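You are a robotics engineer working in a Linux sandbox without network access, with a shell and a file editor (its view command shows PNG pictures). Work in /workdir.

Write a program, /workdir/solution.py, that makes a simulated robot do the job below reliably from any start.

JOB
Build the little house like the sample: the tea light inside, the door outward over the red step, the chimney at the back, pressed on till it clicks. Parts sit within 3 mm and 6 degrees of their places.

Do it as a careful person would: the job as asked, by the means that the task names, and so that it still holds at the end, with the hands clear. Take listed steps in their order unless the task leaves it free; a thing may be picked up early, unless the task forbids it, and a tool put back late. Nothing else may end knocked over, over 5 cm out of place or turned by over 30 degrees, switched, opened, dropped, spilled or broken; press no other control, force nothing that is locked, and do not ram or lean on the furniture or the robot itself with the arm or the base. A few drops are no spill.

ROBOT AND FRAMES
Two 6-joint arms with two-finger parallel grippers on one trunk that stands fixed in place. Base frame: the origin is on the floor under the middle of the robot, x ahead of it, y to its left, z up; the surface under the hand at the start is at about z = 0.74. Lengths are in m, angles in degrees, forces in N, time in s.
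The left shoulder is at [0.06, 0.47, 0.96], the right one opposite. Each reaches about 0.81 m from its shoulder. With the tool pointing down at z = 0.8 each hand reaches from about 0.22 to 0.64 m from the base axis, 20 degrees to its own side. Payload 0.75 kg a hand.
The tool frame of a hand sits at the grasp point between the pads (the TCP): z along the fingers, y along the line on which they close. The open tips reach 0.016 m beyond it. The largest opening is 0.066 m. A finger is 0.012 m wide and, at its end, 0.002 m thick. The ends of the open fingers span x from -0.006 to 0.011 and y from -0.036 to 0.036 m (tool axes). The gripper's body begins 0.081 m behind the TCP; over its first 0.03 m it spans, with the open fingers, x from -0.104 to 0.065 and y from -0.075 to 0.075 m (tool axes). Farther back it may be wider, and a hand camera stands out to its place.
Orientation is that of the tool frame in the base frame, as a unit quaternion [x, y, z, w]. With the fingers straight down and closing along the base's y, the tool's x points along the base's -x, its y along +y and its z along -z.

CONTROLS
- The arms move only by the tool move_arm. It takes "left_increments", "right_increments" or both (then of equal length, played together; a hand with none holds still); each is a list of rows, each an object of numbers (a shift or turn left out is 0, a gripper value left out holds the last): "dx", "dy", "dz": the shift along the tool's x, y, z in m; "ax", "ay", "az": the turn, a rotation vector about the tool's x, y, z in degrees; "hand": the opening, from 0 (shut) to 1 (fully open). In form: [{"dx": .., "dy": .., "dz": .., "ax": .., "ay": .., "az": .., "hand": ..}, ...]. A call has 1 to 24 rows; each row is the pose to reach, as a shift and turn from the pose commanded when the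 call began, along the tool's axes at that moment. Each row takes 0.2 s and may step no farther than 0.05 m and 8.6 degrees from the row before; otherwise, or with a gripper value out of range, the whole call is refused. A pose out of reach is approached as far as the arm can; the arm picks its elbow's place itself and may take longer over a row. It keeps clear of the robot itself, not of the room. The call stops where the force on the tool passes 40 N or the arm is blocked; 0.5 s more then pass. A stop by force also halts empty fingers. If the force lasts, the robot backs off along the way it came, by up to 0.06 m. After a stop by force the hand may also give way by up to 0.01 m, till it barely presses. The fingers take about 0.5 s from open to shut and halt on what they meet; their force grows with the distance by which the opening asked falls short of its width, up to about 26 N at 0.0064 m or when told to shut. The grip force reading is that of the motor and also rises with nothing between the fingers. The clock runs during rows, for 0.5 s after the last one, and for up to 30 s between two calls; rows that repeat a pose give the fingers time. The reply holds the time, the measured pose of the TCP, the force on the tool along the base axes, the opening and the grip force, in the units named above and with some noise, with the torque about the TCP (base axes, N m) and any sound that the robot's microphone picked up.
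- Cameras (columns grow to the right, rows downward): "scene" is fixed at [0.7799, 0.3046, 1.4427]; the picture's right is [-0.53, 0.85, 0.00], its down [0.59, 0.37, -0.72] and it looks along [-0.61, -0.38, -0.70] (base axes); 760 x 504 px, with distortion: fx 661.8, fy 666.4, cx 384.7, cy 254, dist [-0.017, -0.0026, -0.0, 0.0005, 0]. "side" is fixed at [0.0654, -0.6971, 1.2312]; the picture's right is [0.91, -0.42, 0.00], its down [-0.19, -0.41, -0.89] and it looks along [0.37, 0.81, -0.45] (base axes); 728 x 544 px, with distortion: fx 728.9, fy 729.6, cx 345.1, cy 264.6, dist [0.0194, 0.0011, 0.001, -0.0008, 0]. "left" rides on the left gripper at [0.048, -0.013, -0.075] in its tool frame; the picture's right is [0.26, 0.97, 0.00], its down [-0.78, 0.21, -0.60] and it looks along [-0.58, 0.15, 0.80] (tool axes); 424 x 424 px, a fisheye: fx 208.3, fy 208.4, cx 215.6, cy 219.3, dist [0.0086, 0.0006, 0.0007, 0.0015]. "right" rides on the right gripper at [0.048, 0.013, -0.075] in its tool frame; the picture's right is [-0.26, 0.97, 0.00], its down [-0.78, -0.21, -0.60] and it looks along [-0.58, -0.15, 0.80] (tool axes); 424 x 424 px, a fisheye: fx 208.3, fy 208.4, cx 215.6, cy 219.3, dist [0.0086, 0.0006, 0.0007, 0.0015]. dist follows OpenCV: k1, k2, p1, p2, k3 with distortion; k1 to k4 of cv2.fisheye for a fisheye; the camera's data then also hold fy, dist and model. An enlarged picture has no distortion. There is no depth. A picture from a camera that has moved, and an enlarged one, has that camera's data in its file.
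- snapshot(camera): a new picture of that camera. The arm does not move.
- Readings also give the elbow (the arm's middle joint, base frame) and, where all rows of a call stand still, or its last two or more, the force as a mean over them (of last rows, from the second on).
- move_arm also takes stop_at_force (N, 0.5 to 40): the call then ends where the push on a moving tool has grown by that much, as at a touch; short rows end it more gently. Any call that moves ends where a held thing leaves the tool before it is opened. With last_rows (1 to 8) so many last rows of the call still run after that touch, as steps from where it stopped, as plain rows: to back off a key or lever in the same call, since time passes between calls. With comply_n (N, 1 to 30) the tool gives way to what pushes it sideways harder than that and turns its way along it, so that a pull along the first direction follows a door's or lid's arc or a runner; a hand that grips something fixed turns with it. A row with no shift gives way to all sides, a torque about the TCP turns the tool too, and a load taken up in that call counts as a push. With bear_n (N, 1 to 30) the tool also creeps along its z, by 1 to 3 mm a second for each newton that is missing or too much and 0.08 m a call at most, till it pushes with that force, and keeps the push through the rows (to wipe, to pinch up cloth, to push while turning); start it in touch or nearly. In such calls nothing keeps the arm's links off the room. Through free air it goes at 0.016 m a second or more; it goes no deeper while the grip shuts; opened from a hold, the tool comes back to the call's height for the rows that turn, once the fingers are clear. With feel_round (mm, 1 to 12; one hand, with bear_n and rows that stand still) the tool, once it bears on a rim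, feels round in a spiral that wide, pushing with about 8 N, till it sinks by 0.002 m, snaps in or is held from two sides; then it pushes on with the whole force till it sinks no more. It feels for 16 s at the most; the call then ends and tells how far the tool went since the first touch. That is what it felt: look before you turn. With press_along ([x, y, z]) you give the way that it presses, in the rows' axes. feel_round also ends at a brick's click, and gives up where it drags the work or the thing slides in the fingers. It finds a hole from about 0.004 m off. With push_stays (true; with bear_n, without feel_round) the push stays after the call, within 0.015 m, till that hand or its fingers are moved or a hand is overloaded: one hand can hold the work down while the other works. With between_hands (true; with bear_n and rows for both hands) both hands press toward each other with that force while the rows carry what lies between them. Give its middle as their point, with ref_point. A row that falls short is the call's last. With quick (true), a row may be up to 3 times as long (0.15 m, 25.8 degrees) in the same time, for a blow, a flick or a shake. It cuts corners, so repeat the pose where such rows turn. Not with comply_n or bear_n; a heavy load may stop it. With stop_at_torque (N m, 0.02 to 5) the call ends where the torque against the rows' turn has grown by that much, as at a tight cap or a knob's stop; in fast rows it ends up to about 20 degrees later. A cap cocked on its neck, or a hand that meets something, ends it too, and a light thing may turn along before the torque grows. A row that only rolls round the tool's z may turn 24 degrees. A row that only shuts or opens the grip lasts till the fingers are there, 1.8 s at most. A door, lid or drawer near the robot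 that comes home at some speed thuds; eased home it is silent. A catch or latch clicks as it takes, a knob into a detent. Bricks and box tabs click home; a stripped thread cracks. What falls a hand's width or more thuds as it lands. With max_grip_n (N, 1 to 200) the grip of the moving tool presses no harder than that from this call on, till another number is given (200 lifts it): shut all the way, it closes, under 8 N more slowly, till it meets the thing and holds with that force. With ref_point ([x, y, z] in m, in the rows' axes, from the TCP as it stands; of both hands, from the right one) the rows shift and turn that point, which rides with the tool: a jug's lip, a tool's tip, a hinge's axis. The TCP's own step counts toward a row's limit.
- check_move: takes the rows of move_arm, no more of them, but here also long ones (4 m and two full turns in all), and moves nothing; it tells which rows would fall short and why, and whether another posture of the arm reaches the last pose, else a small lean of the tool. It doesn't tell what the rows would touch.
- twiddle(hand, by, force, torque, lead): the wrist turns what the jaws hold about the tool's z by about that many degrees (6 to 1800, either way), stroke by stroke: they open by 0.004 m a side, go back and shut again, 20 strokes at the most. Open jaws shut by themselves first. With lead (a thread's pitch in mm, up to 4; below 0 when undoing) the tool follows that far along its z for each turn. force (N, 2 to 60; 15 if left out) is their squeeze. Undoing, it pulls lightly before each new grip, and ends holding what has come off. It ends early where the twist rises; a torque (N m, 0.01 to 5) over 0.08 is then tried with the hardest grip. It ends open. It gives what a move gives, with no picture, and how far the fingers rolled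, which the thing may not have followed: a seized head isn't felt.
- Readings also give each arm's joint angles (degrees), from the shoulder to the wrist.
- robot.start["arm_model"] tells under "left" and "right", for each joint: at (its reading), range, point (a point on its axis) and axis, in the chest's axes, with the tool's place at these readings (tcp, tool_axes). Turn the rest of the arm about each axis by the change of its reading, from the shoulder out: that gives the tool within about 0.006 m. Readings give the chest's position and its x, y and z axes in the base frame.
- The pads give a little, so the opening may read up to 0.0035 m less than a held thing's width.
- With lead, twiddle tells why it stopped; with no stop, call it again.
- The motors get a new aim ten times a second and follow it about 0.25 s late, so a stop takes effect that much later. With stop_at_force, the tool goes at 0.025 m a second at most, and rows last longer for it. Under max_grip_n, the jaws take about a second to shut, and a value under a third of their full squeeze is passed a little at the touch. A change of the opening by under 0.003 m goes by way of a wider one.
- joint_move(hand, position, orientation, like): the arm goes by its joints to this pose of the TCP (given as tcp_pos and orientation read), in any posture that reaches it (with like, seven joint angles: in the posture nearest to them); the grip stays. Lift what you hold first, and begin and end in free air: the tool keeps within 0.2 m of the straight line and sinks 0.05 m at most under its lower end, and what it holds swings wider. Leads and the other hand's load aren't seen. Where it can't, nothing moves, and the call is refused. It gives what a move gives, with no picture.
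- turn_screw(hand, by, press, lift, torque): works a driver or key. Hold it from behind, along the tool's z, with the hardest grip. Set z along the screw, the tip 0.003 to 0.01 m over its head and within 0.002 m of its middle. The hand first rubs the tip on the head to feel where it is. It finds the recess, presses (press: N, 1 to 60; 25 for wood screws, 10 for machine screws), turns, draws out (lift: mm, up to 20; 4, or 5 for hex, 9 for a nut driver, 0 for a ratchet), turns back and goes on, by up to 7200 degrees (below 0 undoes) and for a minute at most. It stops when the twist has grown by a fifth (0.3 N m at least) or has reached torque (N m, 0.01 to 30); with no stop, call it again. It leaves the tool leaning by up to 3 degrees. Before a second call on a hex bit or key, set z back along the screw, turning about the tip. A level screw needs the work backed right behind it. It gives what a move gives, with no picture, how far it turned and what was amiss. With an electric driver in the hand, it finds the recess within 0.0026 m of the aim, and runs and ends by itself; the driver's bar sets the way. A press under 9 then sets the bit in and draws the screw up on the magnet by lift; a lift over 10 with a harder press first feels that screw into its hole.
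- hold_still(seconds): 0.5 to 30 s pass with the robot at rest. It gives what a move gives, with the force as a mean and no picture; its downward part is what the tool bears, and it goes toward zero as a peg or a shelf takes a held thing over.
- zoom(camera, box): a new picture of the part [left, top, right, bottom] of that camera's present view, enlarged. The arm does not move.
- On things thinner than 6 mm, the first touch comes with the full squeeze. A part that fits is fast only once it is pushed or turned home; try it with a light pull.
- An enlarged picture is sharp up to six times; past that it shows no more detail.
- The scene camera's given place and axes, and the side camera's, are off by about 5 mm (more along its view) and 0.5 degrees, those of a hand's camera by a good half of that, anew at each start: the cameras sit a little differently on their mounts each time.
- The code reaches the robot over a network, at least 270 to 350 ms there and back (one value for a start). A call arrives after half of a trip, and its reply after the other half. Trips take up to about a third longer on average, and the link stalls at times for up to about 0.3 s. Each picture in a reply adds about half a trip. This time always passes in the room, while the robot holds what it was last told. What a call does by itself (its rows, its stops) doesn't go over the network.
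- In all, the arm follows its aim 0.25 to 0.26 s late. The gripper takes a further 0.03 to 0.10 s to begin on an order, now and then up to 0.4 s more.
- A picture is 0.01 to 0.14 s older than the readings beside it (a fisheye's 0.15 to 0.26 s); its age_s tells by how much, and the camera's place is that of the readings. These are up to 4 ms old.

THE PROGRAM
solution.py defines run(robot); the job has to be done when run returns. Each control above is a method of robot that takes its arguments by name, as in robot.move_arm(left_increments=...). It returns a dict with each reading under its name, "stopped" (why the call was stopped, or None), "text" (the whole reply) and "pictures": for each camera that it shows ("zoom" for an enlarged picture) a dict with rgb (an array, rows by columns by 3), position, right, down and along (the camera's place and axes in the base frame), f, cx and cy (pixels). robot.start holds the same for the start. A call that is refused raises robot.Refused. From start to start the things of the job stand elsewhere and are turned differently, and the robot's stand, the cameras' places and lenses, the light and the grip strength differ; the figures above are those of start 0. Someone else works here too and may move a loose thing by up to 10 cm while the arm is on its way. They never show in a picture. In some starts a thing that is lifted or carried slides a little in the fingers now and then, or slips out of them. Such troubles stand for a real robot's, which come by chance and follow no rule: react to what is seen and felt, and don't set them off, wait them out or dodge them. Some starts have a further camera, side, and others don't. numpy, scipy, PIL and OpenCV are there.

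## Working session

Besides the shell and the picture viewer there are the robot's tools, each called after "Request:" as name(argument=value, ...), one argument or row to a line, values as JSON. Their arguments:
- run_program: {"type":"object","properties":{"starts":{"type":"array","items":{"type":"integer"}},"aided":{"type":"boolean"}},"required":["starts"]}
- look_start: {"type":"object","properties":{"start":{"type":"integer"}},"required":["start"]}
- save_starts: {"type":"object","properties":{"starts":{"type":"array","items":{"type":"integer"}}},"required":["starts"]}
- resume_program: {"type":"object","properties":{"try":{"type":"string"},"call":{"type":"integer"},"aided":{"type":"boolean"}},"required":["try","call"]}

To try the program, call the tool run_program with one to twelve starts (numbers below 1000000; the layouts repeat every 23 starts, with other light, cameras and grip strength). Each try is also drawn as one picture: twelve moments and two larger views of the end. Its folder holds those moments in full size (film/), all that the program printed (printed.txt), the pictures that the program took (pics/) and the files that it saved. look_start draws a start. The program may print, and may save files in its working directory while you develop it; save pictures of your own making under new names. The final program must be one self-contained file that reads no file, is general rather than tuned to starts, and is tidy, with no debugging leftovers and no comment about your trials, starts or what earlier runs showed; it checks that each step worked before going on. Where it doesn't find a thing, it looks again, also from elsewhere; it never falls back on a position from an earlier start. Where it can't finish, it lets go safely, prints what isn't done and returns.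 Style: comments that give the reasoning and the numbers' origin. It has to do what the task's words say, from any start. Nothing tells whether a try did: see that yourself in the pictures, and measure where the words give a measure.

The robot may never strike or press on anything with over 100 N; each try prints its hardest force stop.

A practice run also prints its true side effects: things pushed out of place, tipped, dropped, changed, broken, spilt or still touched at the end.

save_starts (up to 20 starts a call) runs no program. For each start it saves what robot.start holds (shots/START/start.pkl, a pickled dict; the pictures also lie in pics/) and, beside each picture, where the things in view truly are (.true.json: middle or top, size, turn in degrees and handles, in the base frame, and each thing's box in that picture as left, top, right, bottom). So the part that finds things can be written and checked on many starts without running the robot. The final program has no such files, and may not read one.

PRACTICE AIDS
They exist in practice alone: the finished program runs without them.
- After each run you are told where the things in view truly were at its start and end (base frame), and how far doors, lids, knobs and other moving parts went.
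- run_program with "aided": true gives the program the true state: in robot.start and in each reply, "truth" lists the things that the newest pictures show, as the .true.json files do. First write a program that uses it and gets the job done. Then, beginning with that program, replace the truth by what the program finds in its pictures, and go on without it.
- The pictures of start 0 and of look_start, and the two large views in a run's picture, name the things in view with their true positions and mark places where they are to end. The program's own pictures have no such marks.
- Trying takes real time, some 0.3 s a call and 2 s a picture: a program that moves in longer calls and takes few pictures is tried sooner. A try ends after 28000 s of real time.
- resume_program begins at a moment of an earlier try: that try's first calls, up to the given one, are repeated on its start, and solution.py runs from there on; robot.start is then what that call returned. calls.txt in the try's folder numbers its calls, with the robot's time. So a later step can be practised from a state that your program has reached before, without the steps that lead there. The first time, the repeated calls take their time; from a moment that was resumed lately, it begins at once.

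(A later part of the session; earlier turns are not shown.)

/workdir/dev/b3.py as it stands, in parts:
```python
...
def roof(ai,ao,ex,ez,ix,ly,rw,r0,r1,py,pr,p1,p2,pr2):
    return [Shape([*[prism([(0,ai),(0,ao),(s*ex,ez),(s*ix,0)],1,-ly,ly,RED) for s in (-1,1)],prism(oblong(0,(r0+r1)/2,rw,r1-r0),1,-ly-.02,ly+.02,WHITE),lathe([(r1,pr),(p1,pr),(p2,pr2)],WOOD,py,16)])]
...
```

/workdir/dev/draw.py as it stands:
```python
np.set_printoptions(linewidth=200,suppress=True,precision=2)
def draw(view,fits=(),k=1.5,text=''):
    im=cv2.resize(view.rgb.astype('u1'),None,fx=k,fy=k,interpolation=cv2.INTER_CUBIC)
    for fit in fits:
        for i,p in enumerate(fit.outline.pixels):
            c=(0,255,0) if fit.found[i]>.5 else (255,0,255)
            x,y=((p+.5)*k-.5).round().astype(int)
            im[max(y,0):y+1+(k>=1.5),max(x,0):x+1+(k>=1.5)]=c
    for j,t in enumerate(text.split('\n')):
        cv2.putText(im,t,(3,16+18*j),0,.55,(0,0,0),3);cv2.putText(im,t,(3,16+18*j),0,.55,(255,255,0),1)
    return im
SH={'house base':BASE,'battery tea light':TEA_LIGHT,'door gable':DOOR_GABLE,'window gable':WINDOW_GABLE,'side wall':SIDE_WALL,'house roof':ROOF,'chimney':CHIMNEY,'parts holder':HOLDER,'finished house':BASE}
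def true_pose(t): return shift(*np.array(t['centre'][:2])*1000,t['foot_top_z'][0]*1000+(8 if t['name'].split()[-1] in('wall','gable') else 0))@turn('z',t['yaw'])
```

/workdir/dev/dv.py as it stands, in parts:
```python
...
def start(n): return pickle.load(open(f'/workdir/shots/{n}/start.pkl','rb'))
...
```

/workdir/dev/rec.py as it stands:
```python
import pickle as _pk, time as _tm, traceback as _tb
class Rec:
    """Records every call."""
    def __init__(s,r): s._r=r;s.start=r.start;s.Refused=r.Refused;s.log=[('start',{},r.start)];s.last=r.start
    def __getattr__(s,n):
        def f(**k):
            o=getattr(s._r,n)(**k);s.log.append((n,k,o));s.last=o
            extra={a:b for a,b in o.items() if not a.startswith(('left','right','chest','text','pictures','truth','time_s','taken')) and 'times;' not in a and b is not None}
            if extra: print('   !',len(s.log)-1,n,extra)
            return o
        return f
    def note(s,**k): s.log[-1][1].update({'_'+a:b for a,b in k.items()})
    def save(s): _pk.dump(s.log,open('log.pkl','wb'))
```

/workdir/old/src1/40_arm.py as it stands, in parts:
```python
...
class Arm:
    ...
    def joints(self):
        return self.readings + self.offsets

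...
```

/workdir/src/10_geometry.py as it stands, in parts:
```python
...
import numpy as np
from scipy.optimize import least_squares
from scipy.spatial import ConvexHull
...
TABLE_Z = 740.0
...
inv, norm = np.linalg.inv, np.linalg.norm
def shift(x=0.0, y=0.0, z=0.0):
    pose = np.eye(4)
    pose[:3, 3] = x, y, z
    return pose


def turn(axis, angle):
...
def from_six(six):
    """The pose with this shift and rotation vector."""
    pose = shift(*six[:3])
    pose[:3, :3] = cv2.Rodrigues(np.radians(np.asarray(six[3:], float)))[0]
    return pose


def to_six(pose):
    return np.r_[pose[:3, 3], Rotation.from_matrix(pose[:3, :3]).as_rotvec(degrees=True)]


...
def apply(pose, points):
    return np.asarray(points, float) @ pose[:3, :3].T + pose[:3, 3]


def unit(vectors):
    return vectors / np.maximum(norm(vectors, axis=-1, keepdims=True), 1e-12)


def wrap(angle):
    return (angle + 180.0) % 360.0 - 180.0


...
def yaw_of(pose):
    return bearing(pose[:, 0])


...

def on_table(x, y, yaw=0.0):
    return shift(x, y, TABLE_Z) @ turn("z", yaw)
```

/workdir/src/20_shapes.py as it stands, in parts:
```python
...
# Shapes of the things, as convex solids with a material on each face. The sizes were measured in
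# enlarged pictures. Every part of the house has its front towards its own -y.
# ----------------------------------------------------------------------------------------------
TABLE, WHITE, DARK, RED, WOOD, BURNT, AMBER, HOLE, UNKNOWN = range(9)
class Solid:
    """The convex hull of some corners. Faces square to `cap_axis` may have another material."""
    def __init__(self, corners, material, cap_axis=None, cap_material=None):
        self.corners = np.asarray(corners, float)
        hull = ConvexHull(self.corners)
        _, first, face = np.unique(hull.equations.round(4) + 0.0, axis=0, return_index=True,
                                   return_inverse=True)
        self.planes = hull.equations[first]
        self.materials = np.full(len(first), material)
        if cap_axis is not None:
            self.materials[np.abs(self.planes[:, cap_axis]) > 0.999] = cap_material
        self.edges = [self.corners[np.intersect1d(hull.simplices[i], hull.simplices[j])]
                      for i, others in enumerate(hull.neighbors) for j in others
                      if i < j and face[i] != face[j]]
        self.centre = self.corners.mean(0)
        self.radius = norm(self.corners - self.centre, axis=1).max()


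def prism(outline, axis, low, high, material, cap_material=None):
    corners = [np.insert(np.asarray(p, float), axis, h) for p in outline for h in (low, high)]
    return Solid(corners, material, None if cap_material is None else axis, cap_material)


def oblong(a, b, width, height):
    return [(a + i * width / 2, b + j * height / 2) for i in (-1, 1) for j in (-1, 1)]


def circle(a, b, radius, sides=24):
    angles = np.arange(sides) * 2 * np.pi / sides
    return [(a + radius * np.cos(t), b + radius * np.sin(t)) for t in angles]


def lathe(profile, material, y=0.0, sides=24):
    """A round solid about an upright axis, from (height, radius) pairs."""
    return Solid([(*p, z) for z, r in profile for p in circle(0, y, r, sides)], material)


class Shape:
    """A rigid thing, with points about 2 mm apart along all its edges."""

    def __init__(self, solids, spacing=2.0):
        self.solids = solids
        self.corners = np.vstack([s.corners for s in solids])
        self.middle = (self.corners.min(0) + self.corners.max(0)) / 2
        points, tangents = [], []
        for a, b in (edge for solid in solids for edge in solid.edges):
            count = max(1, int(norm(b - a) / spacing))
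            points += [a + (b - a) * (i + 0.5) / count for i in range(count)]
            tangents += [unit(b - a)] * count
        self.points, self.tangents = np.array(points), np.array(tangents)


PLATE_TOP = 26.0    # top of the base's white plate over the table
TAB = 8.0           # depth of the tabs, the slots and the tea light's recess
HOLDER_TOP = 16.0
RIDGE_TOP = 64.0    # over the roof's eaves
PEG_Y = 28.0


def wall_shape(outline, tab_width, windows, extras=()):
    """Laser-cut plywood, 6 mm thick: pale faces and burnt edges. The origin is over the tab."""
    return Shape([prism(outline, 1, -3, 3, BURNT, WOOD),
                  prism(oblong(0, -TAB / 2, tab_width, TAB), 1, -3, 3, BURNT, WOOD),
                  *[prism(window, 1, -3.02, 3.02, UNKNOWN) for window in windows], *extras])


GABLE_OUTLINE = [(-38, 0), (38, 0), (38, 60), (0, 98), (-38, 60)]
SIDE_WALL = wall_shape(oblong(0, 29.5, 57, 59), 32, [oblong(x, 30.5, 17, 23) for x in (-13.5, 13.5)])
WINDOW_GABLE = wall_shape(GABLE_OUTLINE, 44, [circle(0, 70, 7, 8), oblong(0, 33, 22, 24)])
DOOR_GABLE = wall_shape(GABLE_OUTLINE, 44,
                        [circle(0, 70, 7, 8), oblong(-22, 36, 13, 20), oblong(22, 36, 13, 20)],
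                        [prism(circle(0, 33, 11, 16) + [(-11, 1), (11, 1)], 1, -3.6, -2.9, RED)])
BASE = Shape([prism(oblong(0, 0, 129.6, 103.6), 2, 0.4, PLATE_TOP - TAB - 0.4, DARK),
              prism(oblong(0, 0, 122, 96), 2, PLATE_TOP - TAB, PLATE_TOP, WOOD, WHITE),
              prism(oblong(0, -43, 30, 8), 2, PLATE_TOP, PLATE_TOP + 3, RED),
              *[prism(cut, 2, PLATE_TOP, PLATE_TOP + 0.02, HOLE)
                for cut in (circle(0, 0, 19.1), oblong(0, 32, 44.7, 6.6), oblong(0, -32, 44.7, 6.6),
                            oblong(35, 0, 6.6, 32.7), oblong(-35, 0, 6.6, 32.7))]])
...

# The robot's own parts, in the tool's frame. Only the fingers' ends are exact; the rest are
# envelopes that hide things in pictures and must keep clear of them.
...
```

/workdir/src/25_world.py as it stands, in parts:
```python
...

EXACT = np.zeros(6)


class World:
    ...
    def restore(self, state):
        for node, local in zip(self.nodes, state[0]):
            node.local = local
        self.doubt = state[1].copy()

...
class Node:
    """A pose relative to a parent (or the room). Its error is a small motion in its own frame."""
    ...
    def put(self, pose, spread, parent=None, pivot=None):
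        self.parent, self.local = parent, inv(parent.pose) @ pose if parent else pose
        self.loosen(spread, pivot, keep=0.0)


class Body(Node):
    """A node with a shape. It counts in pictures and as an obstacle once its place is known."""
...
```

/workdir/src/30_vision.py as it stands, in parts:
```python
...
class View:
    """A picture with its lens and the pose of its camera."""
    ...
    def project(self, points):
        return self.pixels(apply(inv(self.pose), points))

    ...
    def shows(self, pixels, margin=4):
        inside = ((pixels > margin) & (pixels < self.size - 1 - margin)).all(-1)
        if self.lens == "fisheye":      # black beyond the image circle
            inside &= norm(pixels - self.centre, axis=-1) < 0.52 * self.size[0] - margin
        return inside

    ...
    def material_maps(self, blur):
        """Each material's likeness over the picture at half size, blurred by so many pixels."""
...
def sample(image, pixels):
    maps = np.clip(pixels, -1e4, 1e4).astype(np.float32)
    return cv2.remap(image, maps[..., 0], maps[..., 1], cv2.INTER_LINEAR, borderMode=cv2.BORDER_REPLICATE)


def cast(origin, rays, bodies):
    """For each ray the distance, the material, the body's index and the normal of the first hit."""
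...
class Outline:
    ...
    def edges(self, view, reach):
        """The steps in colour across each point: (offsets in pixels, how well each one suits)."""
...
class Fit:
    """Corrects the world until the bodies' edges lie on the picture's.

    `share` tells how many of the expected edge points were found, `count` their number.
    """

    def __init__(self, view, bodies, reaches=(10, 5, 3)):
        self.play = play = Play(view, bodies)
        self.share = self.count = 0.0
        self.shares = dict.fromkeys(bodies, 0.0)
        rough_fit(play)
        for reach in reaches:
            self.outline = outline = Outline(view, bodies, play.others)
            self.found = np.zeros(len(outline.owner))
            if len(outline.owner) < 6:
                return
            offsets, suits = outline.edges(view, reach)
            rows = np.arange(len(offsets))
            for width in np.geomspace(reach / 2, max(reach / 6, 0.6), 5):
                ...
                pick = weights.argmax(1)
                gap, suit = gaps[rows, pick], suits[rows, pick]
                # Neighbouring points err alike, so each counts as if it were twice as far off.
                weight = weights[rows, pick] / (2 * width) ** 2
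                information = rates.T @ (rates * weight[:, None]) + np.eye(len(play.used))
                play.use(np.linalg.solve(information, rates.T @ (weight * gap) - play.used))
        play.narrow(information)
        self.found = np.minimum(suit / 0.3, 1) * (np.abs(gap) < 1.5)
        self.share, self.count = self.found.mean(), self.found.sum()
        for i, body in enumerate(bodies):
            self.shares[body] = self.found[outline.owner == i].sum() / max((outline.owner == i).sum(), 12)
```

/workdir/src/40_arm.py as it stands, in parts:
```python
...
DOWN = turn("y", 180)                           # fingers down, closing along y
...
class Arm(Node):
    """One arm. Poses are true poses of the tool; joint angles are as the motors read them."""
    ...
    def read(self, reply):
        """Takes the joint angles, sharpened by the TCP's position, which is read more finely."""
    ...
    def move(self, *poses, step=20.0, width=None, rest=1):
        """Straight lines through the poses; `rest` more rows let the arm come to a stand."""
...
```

View /workdir/dev/m.png

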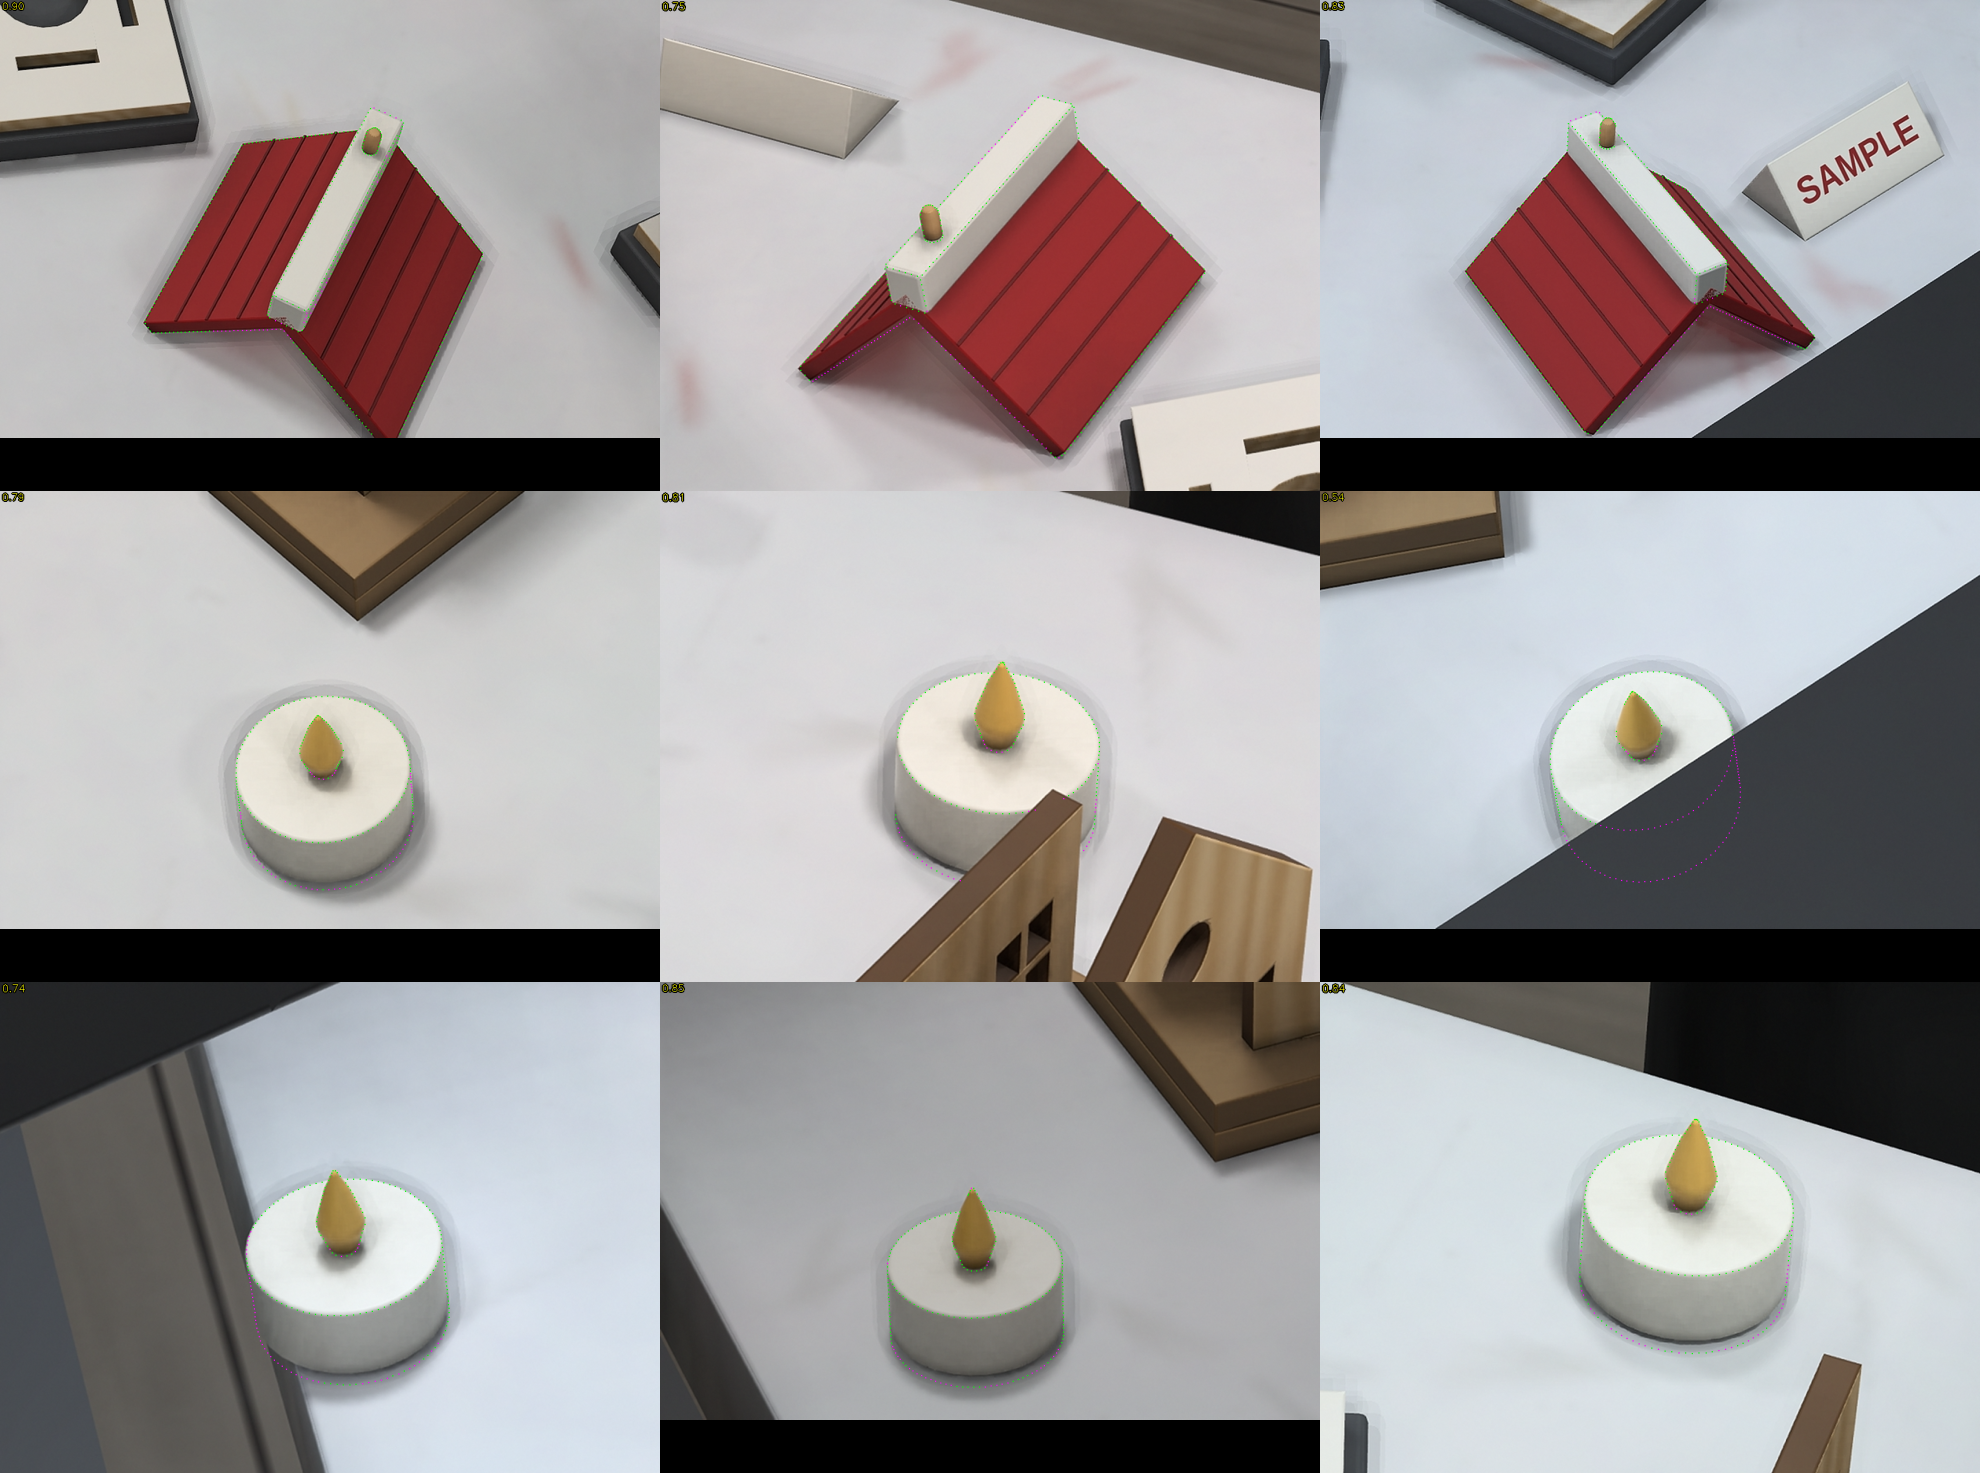

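```bash
cd /workdir && python3 - <<'E'
s=open('src/20_shapes.py').read()
a=s.index('class Shape:');b=s.index("# The robot's own parts")
s=s[:a]+'''class Shape:
    """A rigid thing, with points along all its edges. `mark` is a material that it is told by."""

    def __init__(self, solids, spacing=2.0, mark=None):
        self.solids, self.mark = solids, mark
        self.corners = np.vstack([s.corners for s in solids])
        self.middle = (self.corners.min(0) + self.corners.max(0)) / 2
        self.radius = norm(self.corners - self.middle, axis=1).max()
        points, tangents = [], []
        for a, b in (edge for solid in solids for edge in solid.edges):
            count = max(1, int(norm(b - a) / spacing))
            points += [a + (b - a) * (i + 0.5) / count for i in range(count)]
            tangents += [unit(b - a)] * count
        self.points, self.tangents = np.array(points), np.array(tangents)
        self.feelers = np.vstack([self.points[::3], self.corners[::len(self.corners) // 100 + 1]])

    def distances(self, points):
        """How far each point is from the shape at least; below zero inside it."""
        return np.min([(points @ s.planes[:, :3].T + s.planes[:, 3]).max(-1) for s in self.solids], axis=0)


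def joined(*pieces, mark=None):
    """One shape from several (shape, pose) pairs."""
    return Shape([solid.moved(pose) for shape, pose in pieces for solid in shape.solids], 3.0, mark)


PLATE_TOP = 26.0    # top of the base's white plate over the table
TAB = 8.0           # depth of the tabs, the slots and the tea light's recess
HOLDER_TOP = 16.0
RIDGE_TOP = 64.0    # over the roof's eaves
PEG = 11.0          # the height of the chimney's peg


def wall_shape(outline, tab_width, windows, door=()):
    """Plywood, 6 mm thick, with pale faces and burnt edges. The origin is over the bevelled tab."""
    tab = [(*p, z) for z, bevel in ((0, 0), (1.2 - TAB, 0), (-TAB, 2))
           for p in oblong(0, 0, tab_width - bevel, 6 - bevel)]
    return Shape([prism(outline, 1, -3, 3, BURNT, WOOD), Solid(tab, WOOD), *door,
                  *[prism(window, 1, -3.02, 3.02, UNKNOWN) for window in windows]], mark=RED if door else None)


GABLE_OUTLINE = [(-38, 0), (38, 0), (38, 60), (0, 98), (-38, 60)]
SIDE_WALL = wall_shape(oblong(0, 29.5, 57, 59), 32, [oblong(x, 30.5, 17, 23) for x in (-13.5, 13.5)])
WINDOW_GABLE = wall_shape(GABLE_OUTLINE, 44, [circle(0, 70, 7, 8), oblong(0, 33, 22, 24)])
DOOR_GABLE = wall_shape(GABLE_OUTLINE, 44, [circle(0, 70, 7, 8), oblong(-22, 36, 13, 20), oblong(22, 36, 13, 20)],
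                        [prism(circle(0, 33, 11, 16) + [(-11, 1), (11, 1)], 1, -3.6, -2.9, RED)])
BASE = Shape([prism(oblong(0, 0, 129.6, 103.6), 2, 0.4, PLATE_TOP - TAB - 0.4, DARK),
              prism(oblong(0, 0, 122, 96), 2, PLATE_TOP - TAB, PLATE_TOP, WOOD, WHITE),
              prism(oblong(0, -43, 30, 8), 2, PLATE_TOP, PLATE_TOP + 3, RED),
              *[prism(cut, 2, PLATE_TOP, PLATE_TOP + 0.02, HOLE)
                for cut in (circle(0, 0, 19.2, 48), oblong(0, 32, 44.7, 6.6), oblong(0, -32, 44.7, 6.6),
                            oblong(35, 0, 6.6, 32.7), oblong(-35, 0, 6.6, 32.7))]], mark=RED)
HOLDER = Shape([prism(oblong(0, 0, 150, 90), 2, 0, HOLDER_TOP, WOOD)])
ROOF = Shape([*[prism([(0, 45.8), (0, 54.8), (s * 50, 4.6), (s * 45.8, 0)], 1, -45.7, 45.7, RED) for s in (-1, 1)],
              prism(oblong(0, RIDGE_TOP - 7.8, 13, 15.6), 1, -45.72, 45.72, WHITE),
              lathe([(RIDGE_TOP, 2.9), (RIDGE_TOP + 9.3, 2.9), (RIDGE_TOP + 11.3, 1.7)], WOOD, 28, 16)], mark=WOOD)
CHIMNEY = Shape([lathe([(0, 8), (19, 8)], DARK), lathe([(19, 9.5), (24, 9.5)], DARK)], 1.0)
TEA_LIGHT = Shape([lathe([(0, 17.8), (2, 18.4)], UNKNOWN),      # its foot is lost in its own shadow
                   lathe([(2, 18.4), (16.2, 18.3)], WHITE, sides=48),
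                   lathe([(16.2, 2.65), (22.6, 4.65), (30.3, 2.55), (35.7, 0.3)], AMBER, sides=16)], 1.0, AMBER)

# Where the parts stand in the holder, and where they belong: on the base, the chimney on the roof.
SIDE_SLOTS = [shift(x, 0, HOLDER_TOP) @ turn("z", 90) for x in (57, -19)]
GABLE_SLOTS = [shift(x, 0, HOLDER_TOP) @ turn("z", 90) for x in (19, -57)]
LIGHT_SEAT = shift(z=PLATE_TOP - TAB)
SIDE_SEATS = [shift(x, 0, PLATE_TOP) @ turn("z", 90) for x in (35, -35)]
DOOR_SEAT, WINDOW_SEAT = shift(0, -32, PLATE_TOP), shift(0, 32, PLATE_TOP)
ROOF_SEAT = shift(z=78)
CHIMNEY_SEAT = shift(0, 28, RIDGE_TOP)

FULL_HOLDER = joined((HOLDER, np.eye(4)), *[(SIDE_WALL, slot) for slot in SIDE_SLOTS],
                     *[(WINDOW_GABLE, slot) for slot in GABLE_SLOTS], mark=BURNT)
HOUSE = joined((BASE, np.eye(4)), *[(SIDE_WALL, seat) for seat in SIDE_SEATS], (DOOR_GABLE, DOOR_SEAT),
               (WINDOW_GABLE, WINDOW_SEAT), (ROOF, ROOF_SEAT), (CHIMNEY, ROOF_SEAT @ CHIMNEY_SEAT), mark=WOOD)

'''+s[b:]
s=s.replace('''        self.radius = norm(self.corners - self.centre, axis=1).max()

''','''        self.radius = norm(self.corners - self.centre, axis=1).max()

    def moved(self, pose):
        solid = copy.copy(self)
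        solid.corners, solid.edges = apply(pose, self.corners), apply(pose, self.edges)
        solid.centre, solid.planes = apply(pose, self.centre), self.planes @ inv(pose)
        return solid

''',1)
open('src/20_shapes.py','w').write(s)
s=open('src/10_geometry.py').read()
s='import copy\nfrom collections import namedtuple\n\n'+s
s=s.replace('''def on_table(x, y, yaw=0.0):
    return shift(x, y, TABLE_Z) @ turn("z", yaw)
''','''def on_table(x, y, yaw=0.0):
    """A pose on the table, or an array of them."""
    x, y, angle = np.broadcast_arrays(x, y, np.radians(yaw))
    pose = np.tile(shift(z=TABLE_Z), (*x.shape, 1, 1))
    pose[..., 0, 0] = pose[..., 1, 1] = np.cos(angle)
    pose[..., 1, 0], pose[..., 0, 1], pose[..., 0, 3], pose[..., 1, 3] = np.sin(angle), -np.sin(angle), x, y
    return pose


def between(start, end, share):
    return start @ from_six(to_six(inv(start) @ end) * share)


def grid(*ranges):
    """All combinations of the values in these ranges, one a row."""
    return np.stack(np.meshgrid(*ranges, indexing="ij"), -1).reshape(-1, len(ranges)).astype(float)
''')
open('src/10_geometry.py','w').write(s)

s=open('src/25_world.py').read()
s=s.replace('EXACT = np.zeros(6)\n','EXACT = np.zeros(6)\nPlaced = namedtuple("Placed", "shape pose")     # a shape at a pose that is only thought of\n')
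open('src/25_world.py','w').write(s)

s=open('src/30_vision.py').read()
s=s.replace('''    `share` tells how many of the expected edge points were found, `count` their number.
    """''','''    `found` tells for each point of the outline, from 0 to 1, whether the picture bears it out.
    """''').replace('''        self.share = self.count = 0.0
        self.shares = dict.fromkeys(bodies, 0.0)
''','')
a=s.index("        self.share, self.count = self.found.mean()")
s=s[:a]+'''
    def share(self, body=None, material=None):
        """The share of the expected edge points that were found; very few of them count for less."""
        mine = np.ones(len(self.found), bool)
        if body is not None:
            mine &= self.outline.owner == self.play.bodies.index(body)
        if material is not None:
            mine &= (self.outline.materials == material).any(1)
        return self.found[mine].sum() / max(mine.sum(), 12 if material else 25)


def guesses(view, shape, rests, centre, reach, known):
    """Slides a shape over the table round a centre, in each of its ways to rest there.

    Returns (score, pose) for the best place of each: how well the picture has the right material
    at points spread over the shape and just round it. What known bodies cover doesn't count.
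    """
    random = np.random.default_rng(0)
    free = np.ones(view.material_maps(1.2).shape[1:], np.float32)
    for body in known:
        for solid in body.shape.solids:
            corners = apply(inv(view.pose) @ body.pose, solid.corners)
            if corners[:, 2].min() > 10:
                cv2.fillConvexPoly(free, cv2.convexHull((view.pixels(corners) / 2).astype(np.int32)), 0.0)
    maps = np.pad(view.material_maps(1.2) * free, ((0, 0), (1, 1), (1, 1)))
    steps = np.arange(-reach, reach + 1, np.clip(shape.radius / 9, 3, 9))
    shifts, eye, results = grid(steps, steps, [0]), view.pose[:3, 3], []
    for rest in rests:
        pose = on_table(*centre) @ rest
        aims = random.choice(shape.points, (2, 800))
        aims = shape.middle + (aims[0] + (aims[1] - aims[0]) * random.random((800, 1)) - shape.middle) * 1.4
        rays = unit(apply(pose, aims) - eye)
        depth, material, _, _ = cast(eye, rays, [Placed(shape, pose)])
        points = eye + rays * np.where(material == TABLE, norm(apply(pose, aims) - eye, axis=1), depth)[:, None]
        scores, weights = [], []
        for kind in np.unique(material[material < UNKNOWN]):
            pixels = view.project(points[material == kind][:16] + shifts[:, None]) / 2 + 1.25
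            x, y = (np.clip(pixels[..., k], 0, maps.shape[2 - k] - 1).astype(int) for k in (0, 1))
            scores.append(np.log(maps[kind, y, x].mean(1) + 0.05))
            weights.append(np.sqrt(min((material == kind).sum(), 60)))
        score = np.exp(np.average(scores, axis=0, weights=weights))
        results.append((score.max(), shift(*shifts[score.argmax()]) @ pose))
    return results


'''
open('src/30_vision.py','w').write(s)
E
cat > src/45_sight.py <<'E'
# ----------------------------------------------------------------------------------------------
# Looking and searching.
# ----------------------------------------------------------------------------------------------

SEEN = 0.45     # wrong poses seldom get more than a third of their edge points borne out
SHOT_ERROR = (0.25, 0.25, 0.5, 0.05, 0.05, 0.1)     # allows for lenses and shapes not being exact
GUESSED = np.array([6.0, 6.0, 0.0, 0.0, 0.0, 8.0])
TILE = 110.0    # half the side of the squares in which the table is searched
TILES = grid((310, 530), (-440, -220, 0, 220))
CELL = 5.0
CELL_X, CELL_Y = np.arange(150, 720, CELL), np.arange(-500, 400, CELL)


class Sight:
    """All cameras, and the ways to use them."""

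    def __init__(self, robot, world, arms):
        self.robot, self.world = robot, world
        views = {name: View(picture) for name, picture in robot.start["pictures"].items()}
        self.lenses, self.mounts = views, {arm.side: arm.eye for arm in arms}
        self.fixed = [name for name in ("scene", "side") if name in views]
        for name in self.fixed:
            self.mounts[name] = Node(world, None, views[name].stated_pose, (4, 4, 8, 0.45, 0.45, 0.45))
        self.shot = Node(world)
        self.votes = np.zeros((2, len(CELL_X), len(CELL_Y)), int)   # for bare table, and against

    def picture(self, camera, points=None):
        """A new picture; enlarged on these points, if any (None if they are out of view)."""
        lens, mount = self.lenses[camera], self.mounts[camera]
        if points is None:
            view = View(self.robot.snapshot(camera=camera)["pictures"][camera], self.shot)
        else:
            # The rim of a fisheye would take up most of the enlarged picture.
            rim = 0.1 * lens.size if lens.lens == "fisheye" else np.zeros(2)
            pixels = lens.pixels(apply(inv(mount.pose), points))
            low, high = np.maximum(pixels.min(0) - 14, rim), np.minimum(pixels.max(0) + 14, lens.size - rim)
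            if (high - low).min() < 24:
                return None
            box = [int(x) for x in (*low, *high)]
            view = View(self.robot.zoom(camera=camera, box=box)["pictures"]["zoom"], self.shot)
        view.mount, view.pose = mount, mount.pose
        return view

    def match(self, view, *groups):
        """Fits each group of bodies in turn, keeping the good fits. Returns the bodies seen."""
        seen = []
        self.shot.put(view.mount.pose, SHOT_ERROR, view.mount)
        for bodies in groups:
            state, view.pose = self.world.state(), self.shot.pose
            fit = Fit(view, bodies)
            if fit.share() > SEEN:
                seen += [body for body in bodies if fit.share(body) > SEEN]
            else:
                self.world.restore(state)
        view.pose = self.shot.pose
        return seen

    def look(self, camera, *groups, focus=None):
        if focus is None:
            focus = np.vstack([apply(body.pose, body.shape.corners) for bodies in groups for body in bodies])
        view = self.picture(camera, focus)
        return self.match(view, *groups) if view else []

    def try_poses(self, view, body, poses, spread, parent=None):
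        """Leaves the body at the pose that fits best, and tells whether that one is convincing."""
        before, outcomes = self.world.state(), []
        for pose in poses:
            self.world.restore(before)
            self.shot.put(view.mount.pose, SHOT_ERROR, view.mount)
            body.put(pose, spread, parent)
            view.pose = self.shot.pose
            fit = Fit(view, [body])
            score = fit.share() * min(fit.share(material=body.shape.mark) / 0.35, 1)
            outcomes.append((score, self.world.state()))
        score, state = max(outcomes, key=lambda outcome: outcome[0])
        self.world.restore(state)
        return score

    def search(self, camera, bodies, tiles=TILES):
        """Looks for these bodies on the table with one camera; those found become known."""
        box = grid((-TILE - 50, TILE + 50), (-TILE - 50, TILE + 50), (0, 80))
        views = [(self.picture(camera, box + (*tile, TABLE_Z)), tile) for tile in tiles]
        for body in bodies:
            found = []
            for view, tile in views:
                if view:
                    view.pose = view.mount.pose
                    found += guesses(view, body.shape, body.rests, tile, TILE, self.world.bodies())
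            for _ in range(3):
                found = sorted((guess for guess in found if guess[0] > 0.3), key=lambda guess: -guess[0])
                if body.known or not found:
                    break
                near = [norm((pose - found[0][1])[:3, 3]) < body.shape.radius for _, pose in found]
                self.confirm(camera, body, [pose for (_, pose), here in zip(found, near) if here][:4])
                found = [guess for guess, here in zip(found, near) if not here]

    def confirm(self, camera, body, poses):
        """Tries guessed poses, and the best one turned half round, in a close view."""
        before = self.world.state()
        view = self.picture(camera, apply(poses[0], body.shape.corners))
        if view:
            self.try_poses(view, body, poses, GUESSED)
            pose = body.pose
            self.world.restore(before)
            body.known = self.try_poses(view, body, [pose, pose @ turn("z", 180)], GUESSED / 2) > 0.55
        if not body.known:
            self.world.restore(before)

    def map_table(self, view):
        """Notes which cells of the table this view shows bare and which it shows covered."""
        cells, eye = grid(CELL_X, CELL_Y, [TABLE_Z]), view.pose[:3, 3]
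        hidden = np.isfinite(cast(eye, unit(cells - eye), self.world.bodies())[0])
        pixels = view.project(cells).reshape(len(CELL_X), len(CELL_Y), 2)
        shown = view.shows(pixels) & ~binary_dilation(hidden.reshape(pixels.shape[:2]), iterations=2)
        colours = sample(view.rgb, pixels) / view.white
        bare = (colours.min(-1) > 0.55) & (colours.min(-1) > 0.78 * colours.max(-1))   # stains and shade pass
        self.votes += [shown & bare, shown & ~bare]


E
sed -i 's/^from scipy.optimize import least_squares/from scipy.ndimage import binary_dilation, distance_transform_edt/' src/10_geometry.py
cat > dev/x3.py <<'E'
def run(robot):
  robot=Rec(robot);ims=[]
  try:
    W=World();arms=[Arm(robot,W,s) for s in('left','right')];S=Sight(robot,W,arms)
    for a in arms: a.move(shift(290,-420*a.joints.sign,1060)@DOWN,step=35)
    B=[Body(W,n,s) for n,s in(('finished house',HOUSE),('house base',BASE),('parts holder',FULL_HOLDER),('house roof',ROOF),('battery tea light',TEA_LIGHT),('chimney',CHIMNEY))]
    for b in B: b.rests=[turn('z',a) for a in range(0,360,20 if b.shape.radius>40 else 360)]
    tp=S.try_poses
    def tp2(view,body,poses,spread,parent=None):
        r=tp(view,body,poses,spread,parent)
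        if spread[0]<5: print(body.name,'%.2f'%r,to_six(body.pose)[[0,1,5]],end='; ')
        return r
    S.try_poses=tp2
    t=_tm.time()
    for c in S.fixed:
        if not all(b.known for b in B): print(c);S.search(c,[b for b in B if not b.known])
    print('\ntime',_tm.time()-t)
    for b in B:
        for t in robot.start['truth']:
            if t['name']==b.name: print('RES',b.name,b.known,(b.pose-true_pose(t))[:2,3],round(wrap(yaw_of(b.pose)-t['yaw']),1) if len(b.rests)>1 else '')
  finally: robot.save()
E
python3 build.py dev/draw.py dev/rec.py dev/x3.py; time python3 -c "import solution"
```

```text
real	0m0.454s
user	0m0.542s
sys	0m0.062s
```

Request:
run_program(
  starts=[15,18,33,6],
  aided=true,
)

```text
start 15: the program ran to its end; ended at 21 s after 16 calls; force stops 0; side effects: none; picture: runs/012_start15/film.png
truly, at the start (base frame, m): house base middle [0.415, -0.064, 0.754], turned -68.0 degrees; battery tea light middle [0.27, 0.006, 0.758], turned 110.0 degrees; door gable middle [0.382, 0.097, 0.801], turned 2.0 degrees; window gable middle [0.379, 0.173, 0.801], turned 2.0 degrees; side wall middle [0.38, 0.135, 0.782], turned 2.0 degrees; side wall middle [0.383, 0.059, 0.782], turned 2.0 degrees; house roof middle [0.295, -0.236, 0.777], turned -84.0 degrees; chimney middle [0.266, -0.132, 0.752], turned -33.0 degrees; parts holder middle [0.381, 0.116, 0.748], turned -88.0 degrees; finished house middle [0.452, -0.276, 0.823], turned -93.0 degrees; blue rag middle [0.589, 0.166, 0.743], its own corners [[0.507, 0.236, 0.743], [0.519, 0.089, 0.743], [0.665, 0.097, 0.746], [0.654, 0.244, 0.743]], 100% lying open; sample card middle [0.299, -0.365, 0.752], turned -90.0 degrees
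truly, at the end (base frame, m): house base middle [0.415, -0.064, 0.754], turned -68.0 degrees; battery tea light middle [0.27, 0.006, 0.758], turned 110.0 degrees; door gable middle [0.382, 0.097, 0.801], turned 2.0 degrees; window gable middle [0.379, 0.173, 0.801], turned 2.0 degrees; side wall middle [0.38, 0.135, 0.782], turned 2.0 degrees; side wall middle [0.383, 0.059, 0.782], turned 2.0 degrees; house roof middle [0.295, -0.236, 0.777], turned -84.0 degrees; chimney middle [0.266, -0.132, 0.752], turned -33.0 degrees; staff middle [0.425, -0.587, 0.817], turned -90.0 degrees; sample card middle [0.299, -0.365, 0.752], turned -90.0 degrees; finished house middle [0.452, -0.276, 0.823], turned -93.0 degrees; hat bobble middle [0.28, -0.6, 0.749], turned -90.0 degrees; toy drum middle [0.34, -0.6, 0.752], turned -90.0 degrees; parts holder middle [0.425, -0.635, 0.754], turned -90.0 degrees; nutcracker body middle [0.315, -0.7, 0.778], turned -100.0 degrees; decoupage glue lid middle [0.583, -0.602, 0.832], turned -110.0 degrees
scene
finished house 0.87 [ 445.62 -278.74  -93.47]; house base 0.87 [412.21 -65.84 -67.63]; parts holder 0.94 [377.39 113.26 -87.98]; house roof 0.76 [ 289.61 -239.07  -84.51]; battery tea light 0.96 [265.19   2.22  -1.27]; chimney 1.00 [ 261.58 -135.37    1.71]; 
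time 33.47583270072937
RES finished house True [-5.43 -3.28] -0.6
RES house base True [-2.56 -1.8 ] 0.3
RES parts holder True [-3.48 -2.64] -0.0
RES house roof True [-5.38 -3.05] -0.5
RES battery tea light True [-4.81 -3.8 ] 
RES chimney True [-4.42 -3.37]

start 18: the program ran to its end; ended at 21 s after 16 calls; force stops 0; side effects: none; picture: runs/012_start18/film.png
truly, at the start (base frame, m): house base middle [0.446, -0.163, 0.754], turned -63.0 degrees; battery tea light middle [0.284, -0.217, 0.758], turned -35.0 degrees; door gable middle [0.382, -0.008, 0.801], turned -3.0 degrees; window gable middle [0.386, 0.068, 0.801], turned -3.0 degrees; side wall middle [0.384, 0.03, 0.782], turned -3.0 degrees; side wall middle [0.38, -0.045, 0.782], turned -3.0 degrees; house roof middle [0.313, -0.32, 0.777], turned -81.0 degrees; chimney middle [0.417, -0.275, 0.752], turned -89.0 degrees; parts holder middle [0.383, 0.011, 0.748], turned -93.0 degrees; blue rag middle [0.589, 0.066, 0.743], its own corners [[0.507, 0.136, 0.743], [0.519, -0.011, 0.743], [0.665, -0.003, 0.746], [0.654, 0.144, 0.743]], 100% lying open; finished house middle [0.463, -0.439, 0.823], turned -115.0 degrees; sample card middle [0.299, -0.465, 0.752], turned -90.0 degrees
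truly, at the end (base frame, m): house base middle [0.446, -0.163, 0.754], turned -63.0 degrees; battery tea light middle [0.284, -0.217, 0.758], turned -35.0 degrees; door gable middle [0.382, -0.008, 0.801], turned -3.0 degrees; window gable middle [0.386, 0.068, 0.801], turned -3.0 degrees; side wall middle [0.384, 0.03, 0.782], turned -3.0 degrees; side wall middle [0.38, -0.045, 0.782], turned -3.0 degrees; house roof middle [0.313, -0.32, 0.777], turned -81.0 degrees; chimney middle [0.417, -0.275, 0.752], turned -89.0 degrees; sample card middle [0.299, -0.465, 0.752], turned -90.0 degrees; finished house middle [0.463, -0.439, 0.823], turned -115.0 degrees; hat bobble middle [0.28, -0.7, 0.749], turned -90.0 degrees; toy drum middle [0.34, -0.7, 0.752], turned -90.0 degrees; nutcracker arm middle [0.425, -0.735, 0.78], turned -90.0 degrees
scene
finished house 0.98 [ 464.94 -444.8  -115.38]; house base 0.89 [ 449.83 -167.61  -63.66]; parts holder 0.95 [386.47   5.94 -93.27]; house roof 0.73 [ 315.51 -324.98  -80.96]; battery tea light 0.92 [ 285.78 -222.04    0.45]; chimney 1.00 [ 418.7  -280.61   -1.84]; 
time 33.64932894706726
RES finished house True [ 1.62 -5.82] -0.3
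RES house base True [ 3.61 -4.71] -0.6
RES parts holder True [ 3.56 -4.95] -0.3
RES house roof True [ 2.51 -4.97] 0.0
RES battery tea light True [ 1.76 -5.02] 
RES chimney True [ 1.7  -5.61]

start 33: the program ran to its end; ended at 21 s after 16 calls; force stops 0; side effects: none; picture: runs/012_start33/film.png
truly, at the start (base frame, m): house base middle [0.572, -0.103, 0.754], turned 18.0 degrees; battery tea light middle [0.408, -0.064, 0.758], turned -39.0 degrees; door gable middle [0.489, 0.079, 0.801], turned 9.0 degrees; window gable middle [0.477, 0.154, 0.801], turned 9.0 degrees; side wall middle [0.483, 0.117, 0.782], turned 9.0 degrees; side wall middle [0.495, 0.042, 0.782], turned 9.0 degrees; house roof middle [0.428, -0.229, 0.777], turned -89.0 degrees; chimney middle [0.361, -0.15, 0.752], turned -88.0 degrees; sample card middle [0.399, -0.365, 0.752], turned -90.0 degrees; parts holder middle [0.486, 0.098, 0.748], turned -81.0 degrees; finished house middle [0.546, -0.402, 0.823], turned -70.0 degrees
truly, at the end (base frame, m): house base middle [0.572, -0.103, 0.754], turned 18.0 degrees; battery tea light middle [0.408, -0.064, 0.758], turned -39.0 degrees; door gable middle [0.489, 0.079, 0.801], turned 9.0 degrees; window gable middle [0.477, 0.154, 0.801], turned 9.0 degrees; side wall middle [0.483, 0.117, 0.782], turned 9.0 degrees; side wall middle [0.495, 0.042, 0.782], turned 9.0 degrees; house roof middle [0.428, -0.229, 0.777], turned -89.0 degrees; chimney middle [0.361, -0.15, 0.752], turned -88.0 degrees; sample card middle [0.399, -0.365, 0.752], turned -90.0 degrees; staff middle [0.525, -0.587, 0.817], turned -90.0 degrees; hat bobble middle [0.38, -0.6, 0.749], turned -90.0 degrees; finished house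 middle [0.546, -0.402, 0.823], turned -70.0 degrees; toy drum middle [0.44, -0.6, 0.752], turned -90.0 degrees; nutcracker body middle [0.415, -0.7, 0.778], turned -100.0 degrees; nutcracker arm middle [0.525, -0.635, 0.78], turned -90.0 degrees; parts holder middle [0.525, -0.635, 0.754], turned -90.0 degrees
scene
finished house 0.91 [ 545.18 -405.13  -69.99]; house base 0.85 [ 568.03 -107.24   18.18]; parts holder 0.95 [481.76  93.25 -80.5 ]; house roof 0.82 [ 424.91 -234.43  -88.25]; battery tea light 0.97 [406.26 -69.93 178.91]; chimney 1.00 [ 358.18 -155.84   -2.32]; 
time 32.81497383117676
RES finished house True [-1.8  -4.63] 0.2
RES house base True [-3.89 -4.51] 0.2
RES parts holder True [-4.1 -4.9] 0.5
RES house roof True [-2.81 -5.49] 0.7
RES battery tea light True [-1.73 -5.94] 
RES chimney True [-2.82 -5.84]

start 6: the program ran to its end; ended at 19 s after 16 calls; force stops 0; side effects: none; picture: runs/012_start6/film.png
truly, at the start (base frame, m): house base middle [0.467, -0.264, 0.754], turned -115.0 degrees; battery tea light middle [0.369, -0.127, 0.758], turned -102.0 degrees; door gable middle [0.355, -0.005, 0.801], turned -7.0 degrees; window gable middle [0.365, 0.071, 0.801], turned -7.0 degrees; side wall middle [0.36, 0.033, 0.782], turned -7.0 degrees; side wall middle [0.35, -0.042, 0.782], turned -7.0 degrees; house roof middle [0.313, -0.347, 0.777], turned -93.0 degrees; chimney middle [0.293, -0.147, 0.752], turned 177.0 degrees; parts holder middle [0.358, 0.014, 0.748], turned -97.0 degrees; finished house middle [0.457, -0.504, 0.823], turned -70.0 degrees; sample card middle [0.299, -0.465, 0.752], turned -90.0 degrees; blue rag middle [0.589, 0.066, 0.743], its own corners [[0.507, 0.136, 0.743], [0.519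, -0.011, 0.743], [0.665, -0.003, 0.746], [0.654, 0.144, 0.743]], 100% lying open; staff middle [0.425, -0.687, 0.817], turned -90.0 degrees; toy drum middle [0.34, -0.7, 0.752], turned -90.0 degrees; hat bobble middle [0.28, -0.7, 0.749], turned -90.0 degrees; nutcracker arm middle [0.425, -0.735, 0.78], turned -90.0 degrees
truly, at the end (base frame, m): house base middle [0.467, -0.264, 0.754], turned -115.0 degrees; battery tea light middle [0.369, -0.127, 0.758], turned -102.0 degrees; door gable middle [0.355, -0.005, 0.801], turned -7.0 degrees; window gable middle [0.365, 0.071, 0.801], turned -7.0 degrees; side wall middle [0.36, 0.033, 0.782], turned -7.0 degrees; side wall middle [0.35, -0.042, 0.782], turned -7.0 degrees; house roof middle [0.313, -0.347, 0.777], turned -93.0 degrees; chimney middle [0.293, -0.147, 0.752], turned 177.0 degrees; sample card middle [0.299, -0.465, 0.752], turned -90.0 degrees; finished house middle [0.457, -0.504, 0.823], turned -70.0 degrees; staff middle [0.425, -0.687, 0.817], turned -90.0 degrees; hat bobble middle [0.28, -0.7, 0.749], turned -90.0 degrees; toy drum middle [0.34, -0.7, 0.752], turned -90.0 degrees; nutcracker arm middle [0.425, -0.735, 0.78], turned -90.0 degrees
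scene
finished house 0.94 [ 453.91 -503.54  -69.96]; house base 0.93 [ 463.82 -263.63 -114.87]; parts holder 0.92 [354.02  13.87 -97.3 ]; house roof 0.82 [ 309.76 -347.41  -93.25]; battery tea light 0.95 [ 367.02 -127.7  -179.66]; chimney 1.00 [ 290.32 -147.36    2.6 ]; 
time 31.19922113418579
RES finished house True [-2.83 -0.18] 0.1
RES house base True [-3.24  0.12] 0.2
RES parts holder True [-3.93 -0.16] -0.3
RES house roof True [-3.25 -0.39] -0.2
RES battery tea light True [-1.94 -0.73] 
RES chimney True [-2.68 -0.36]
```

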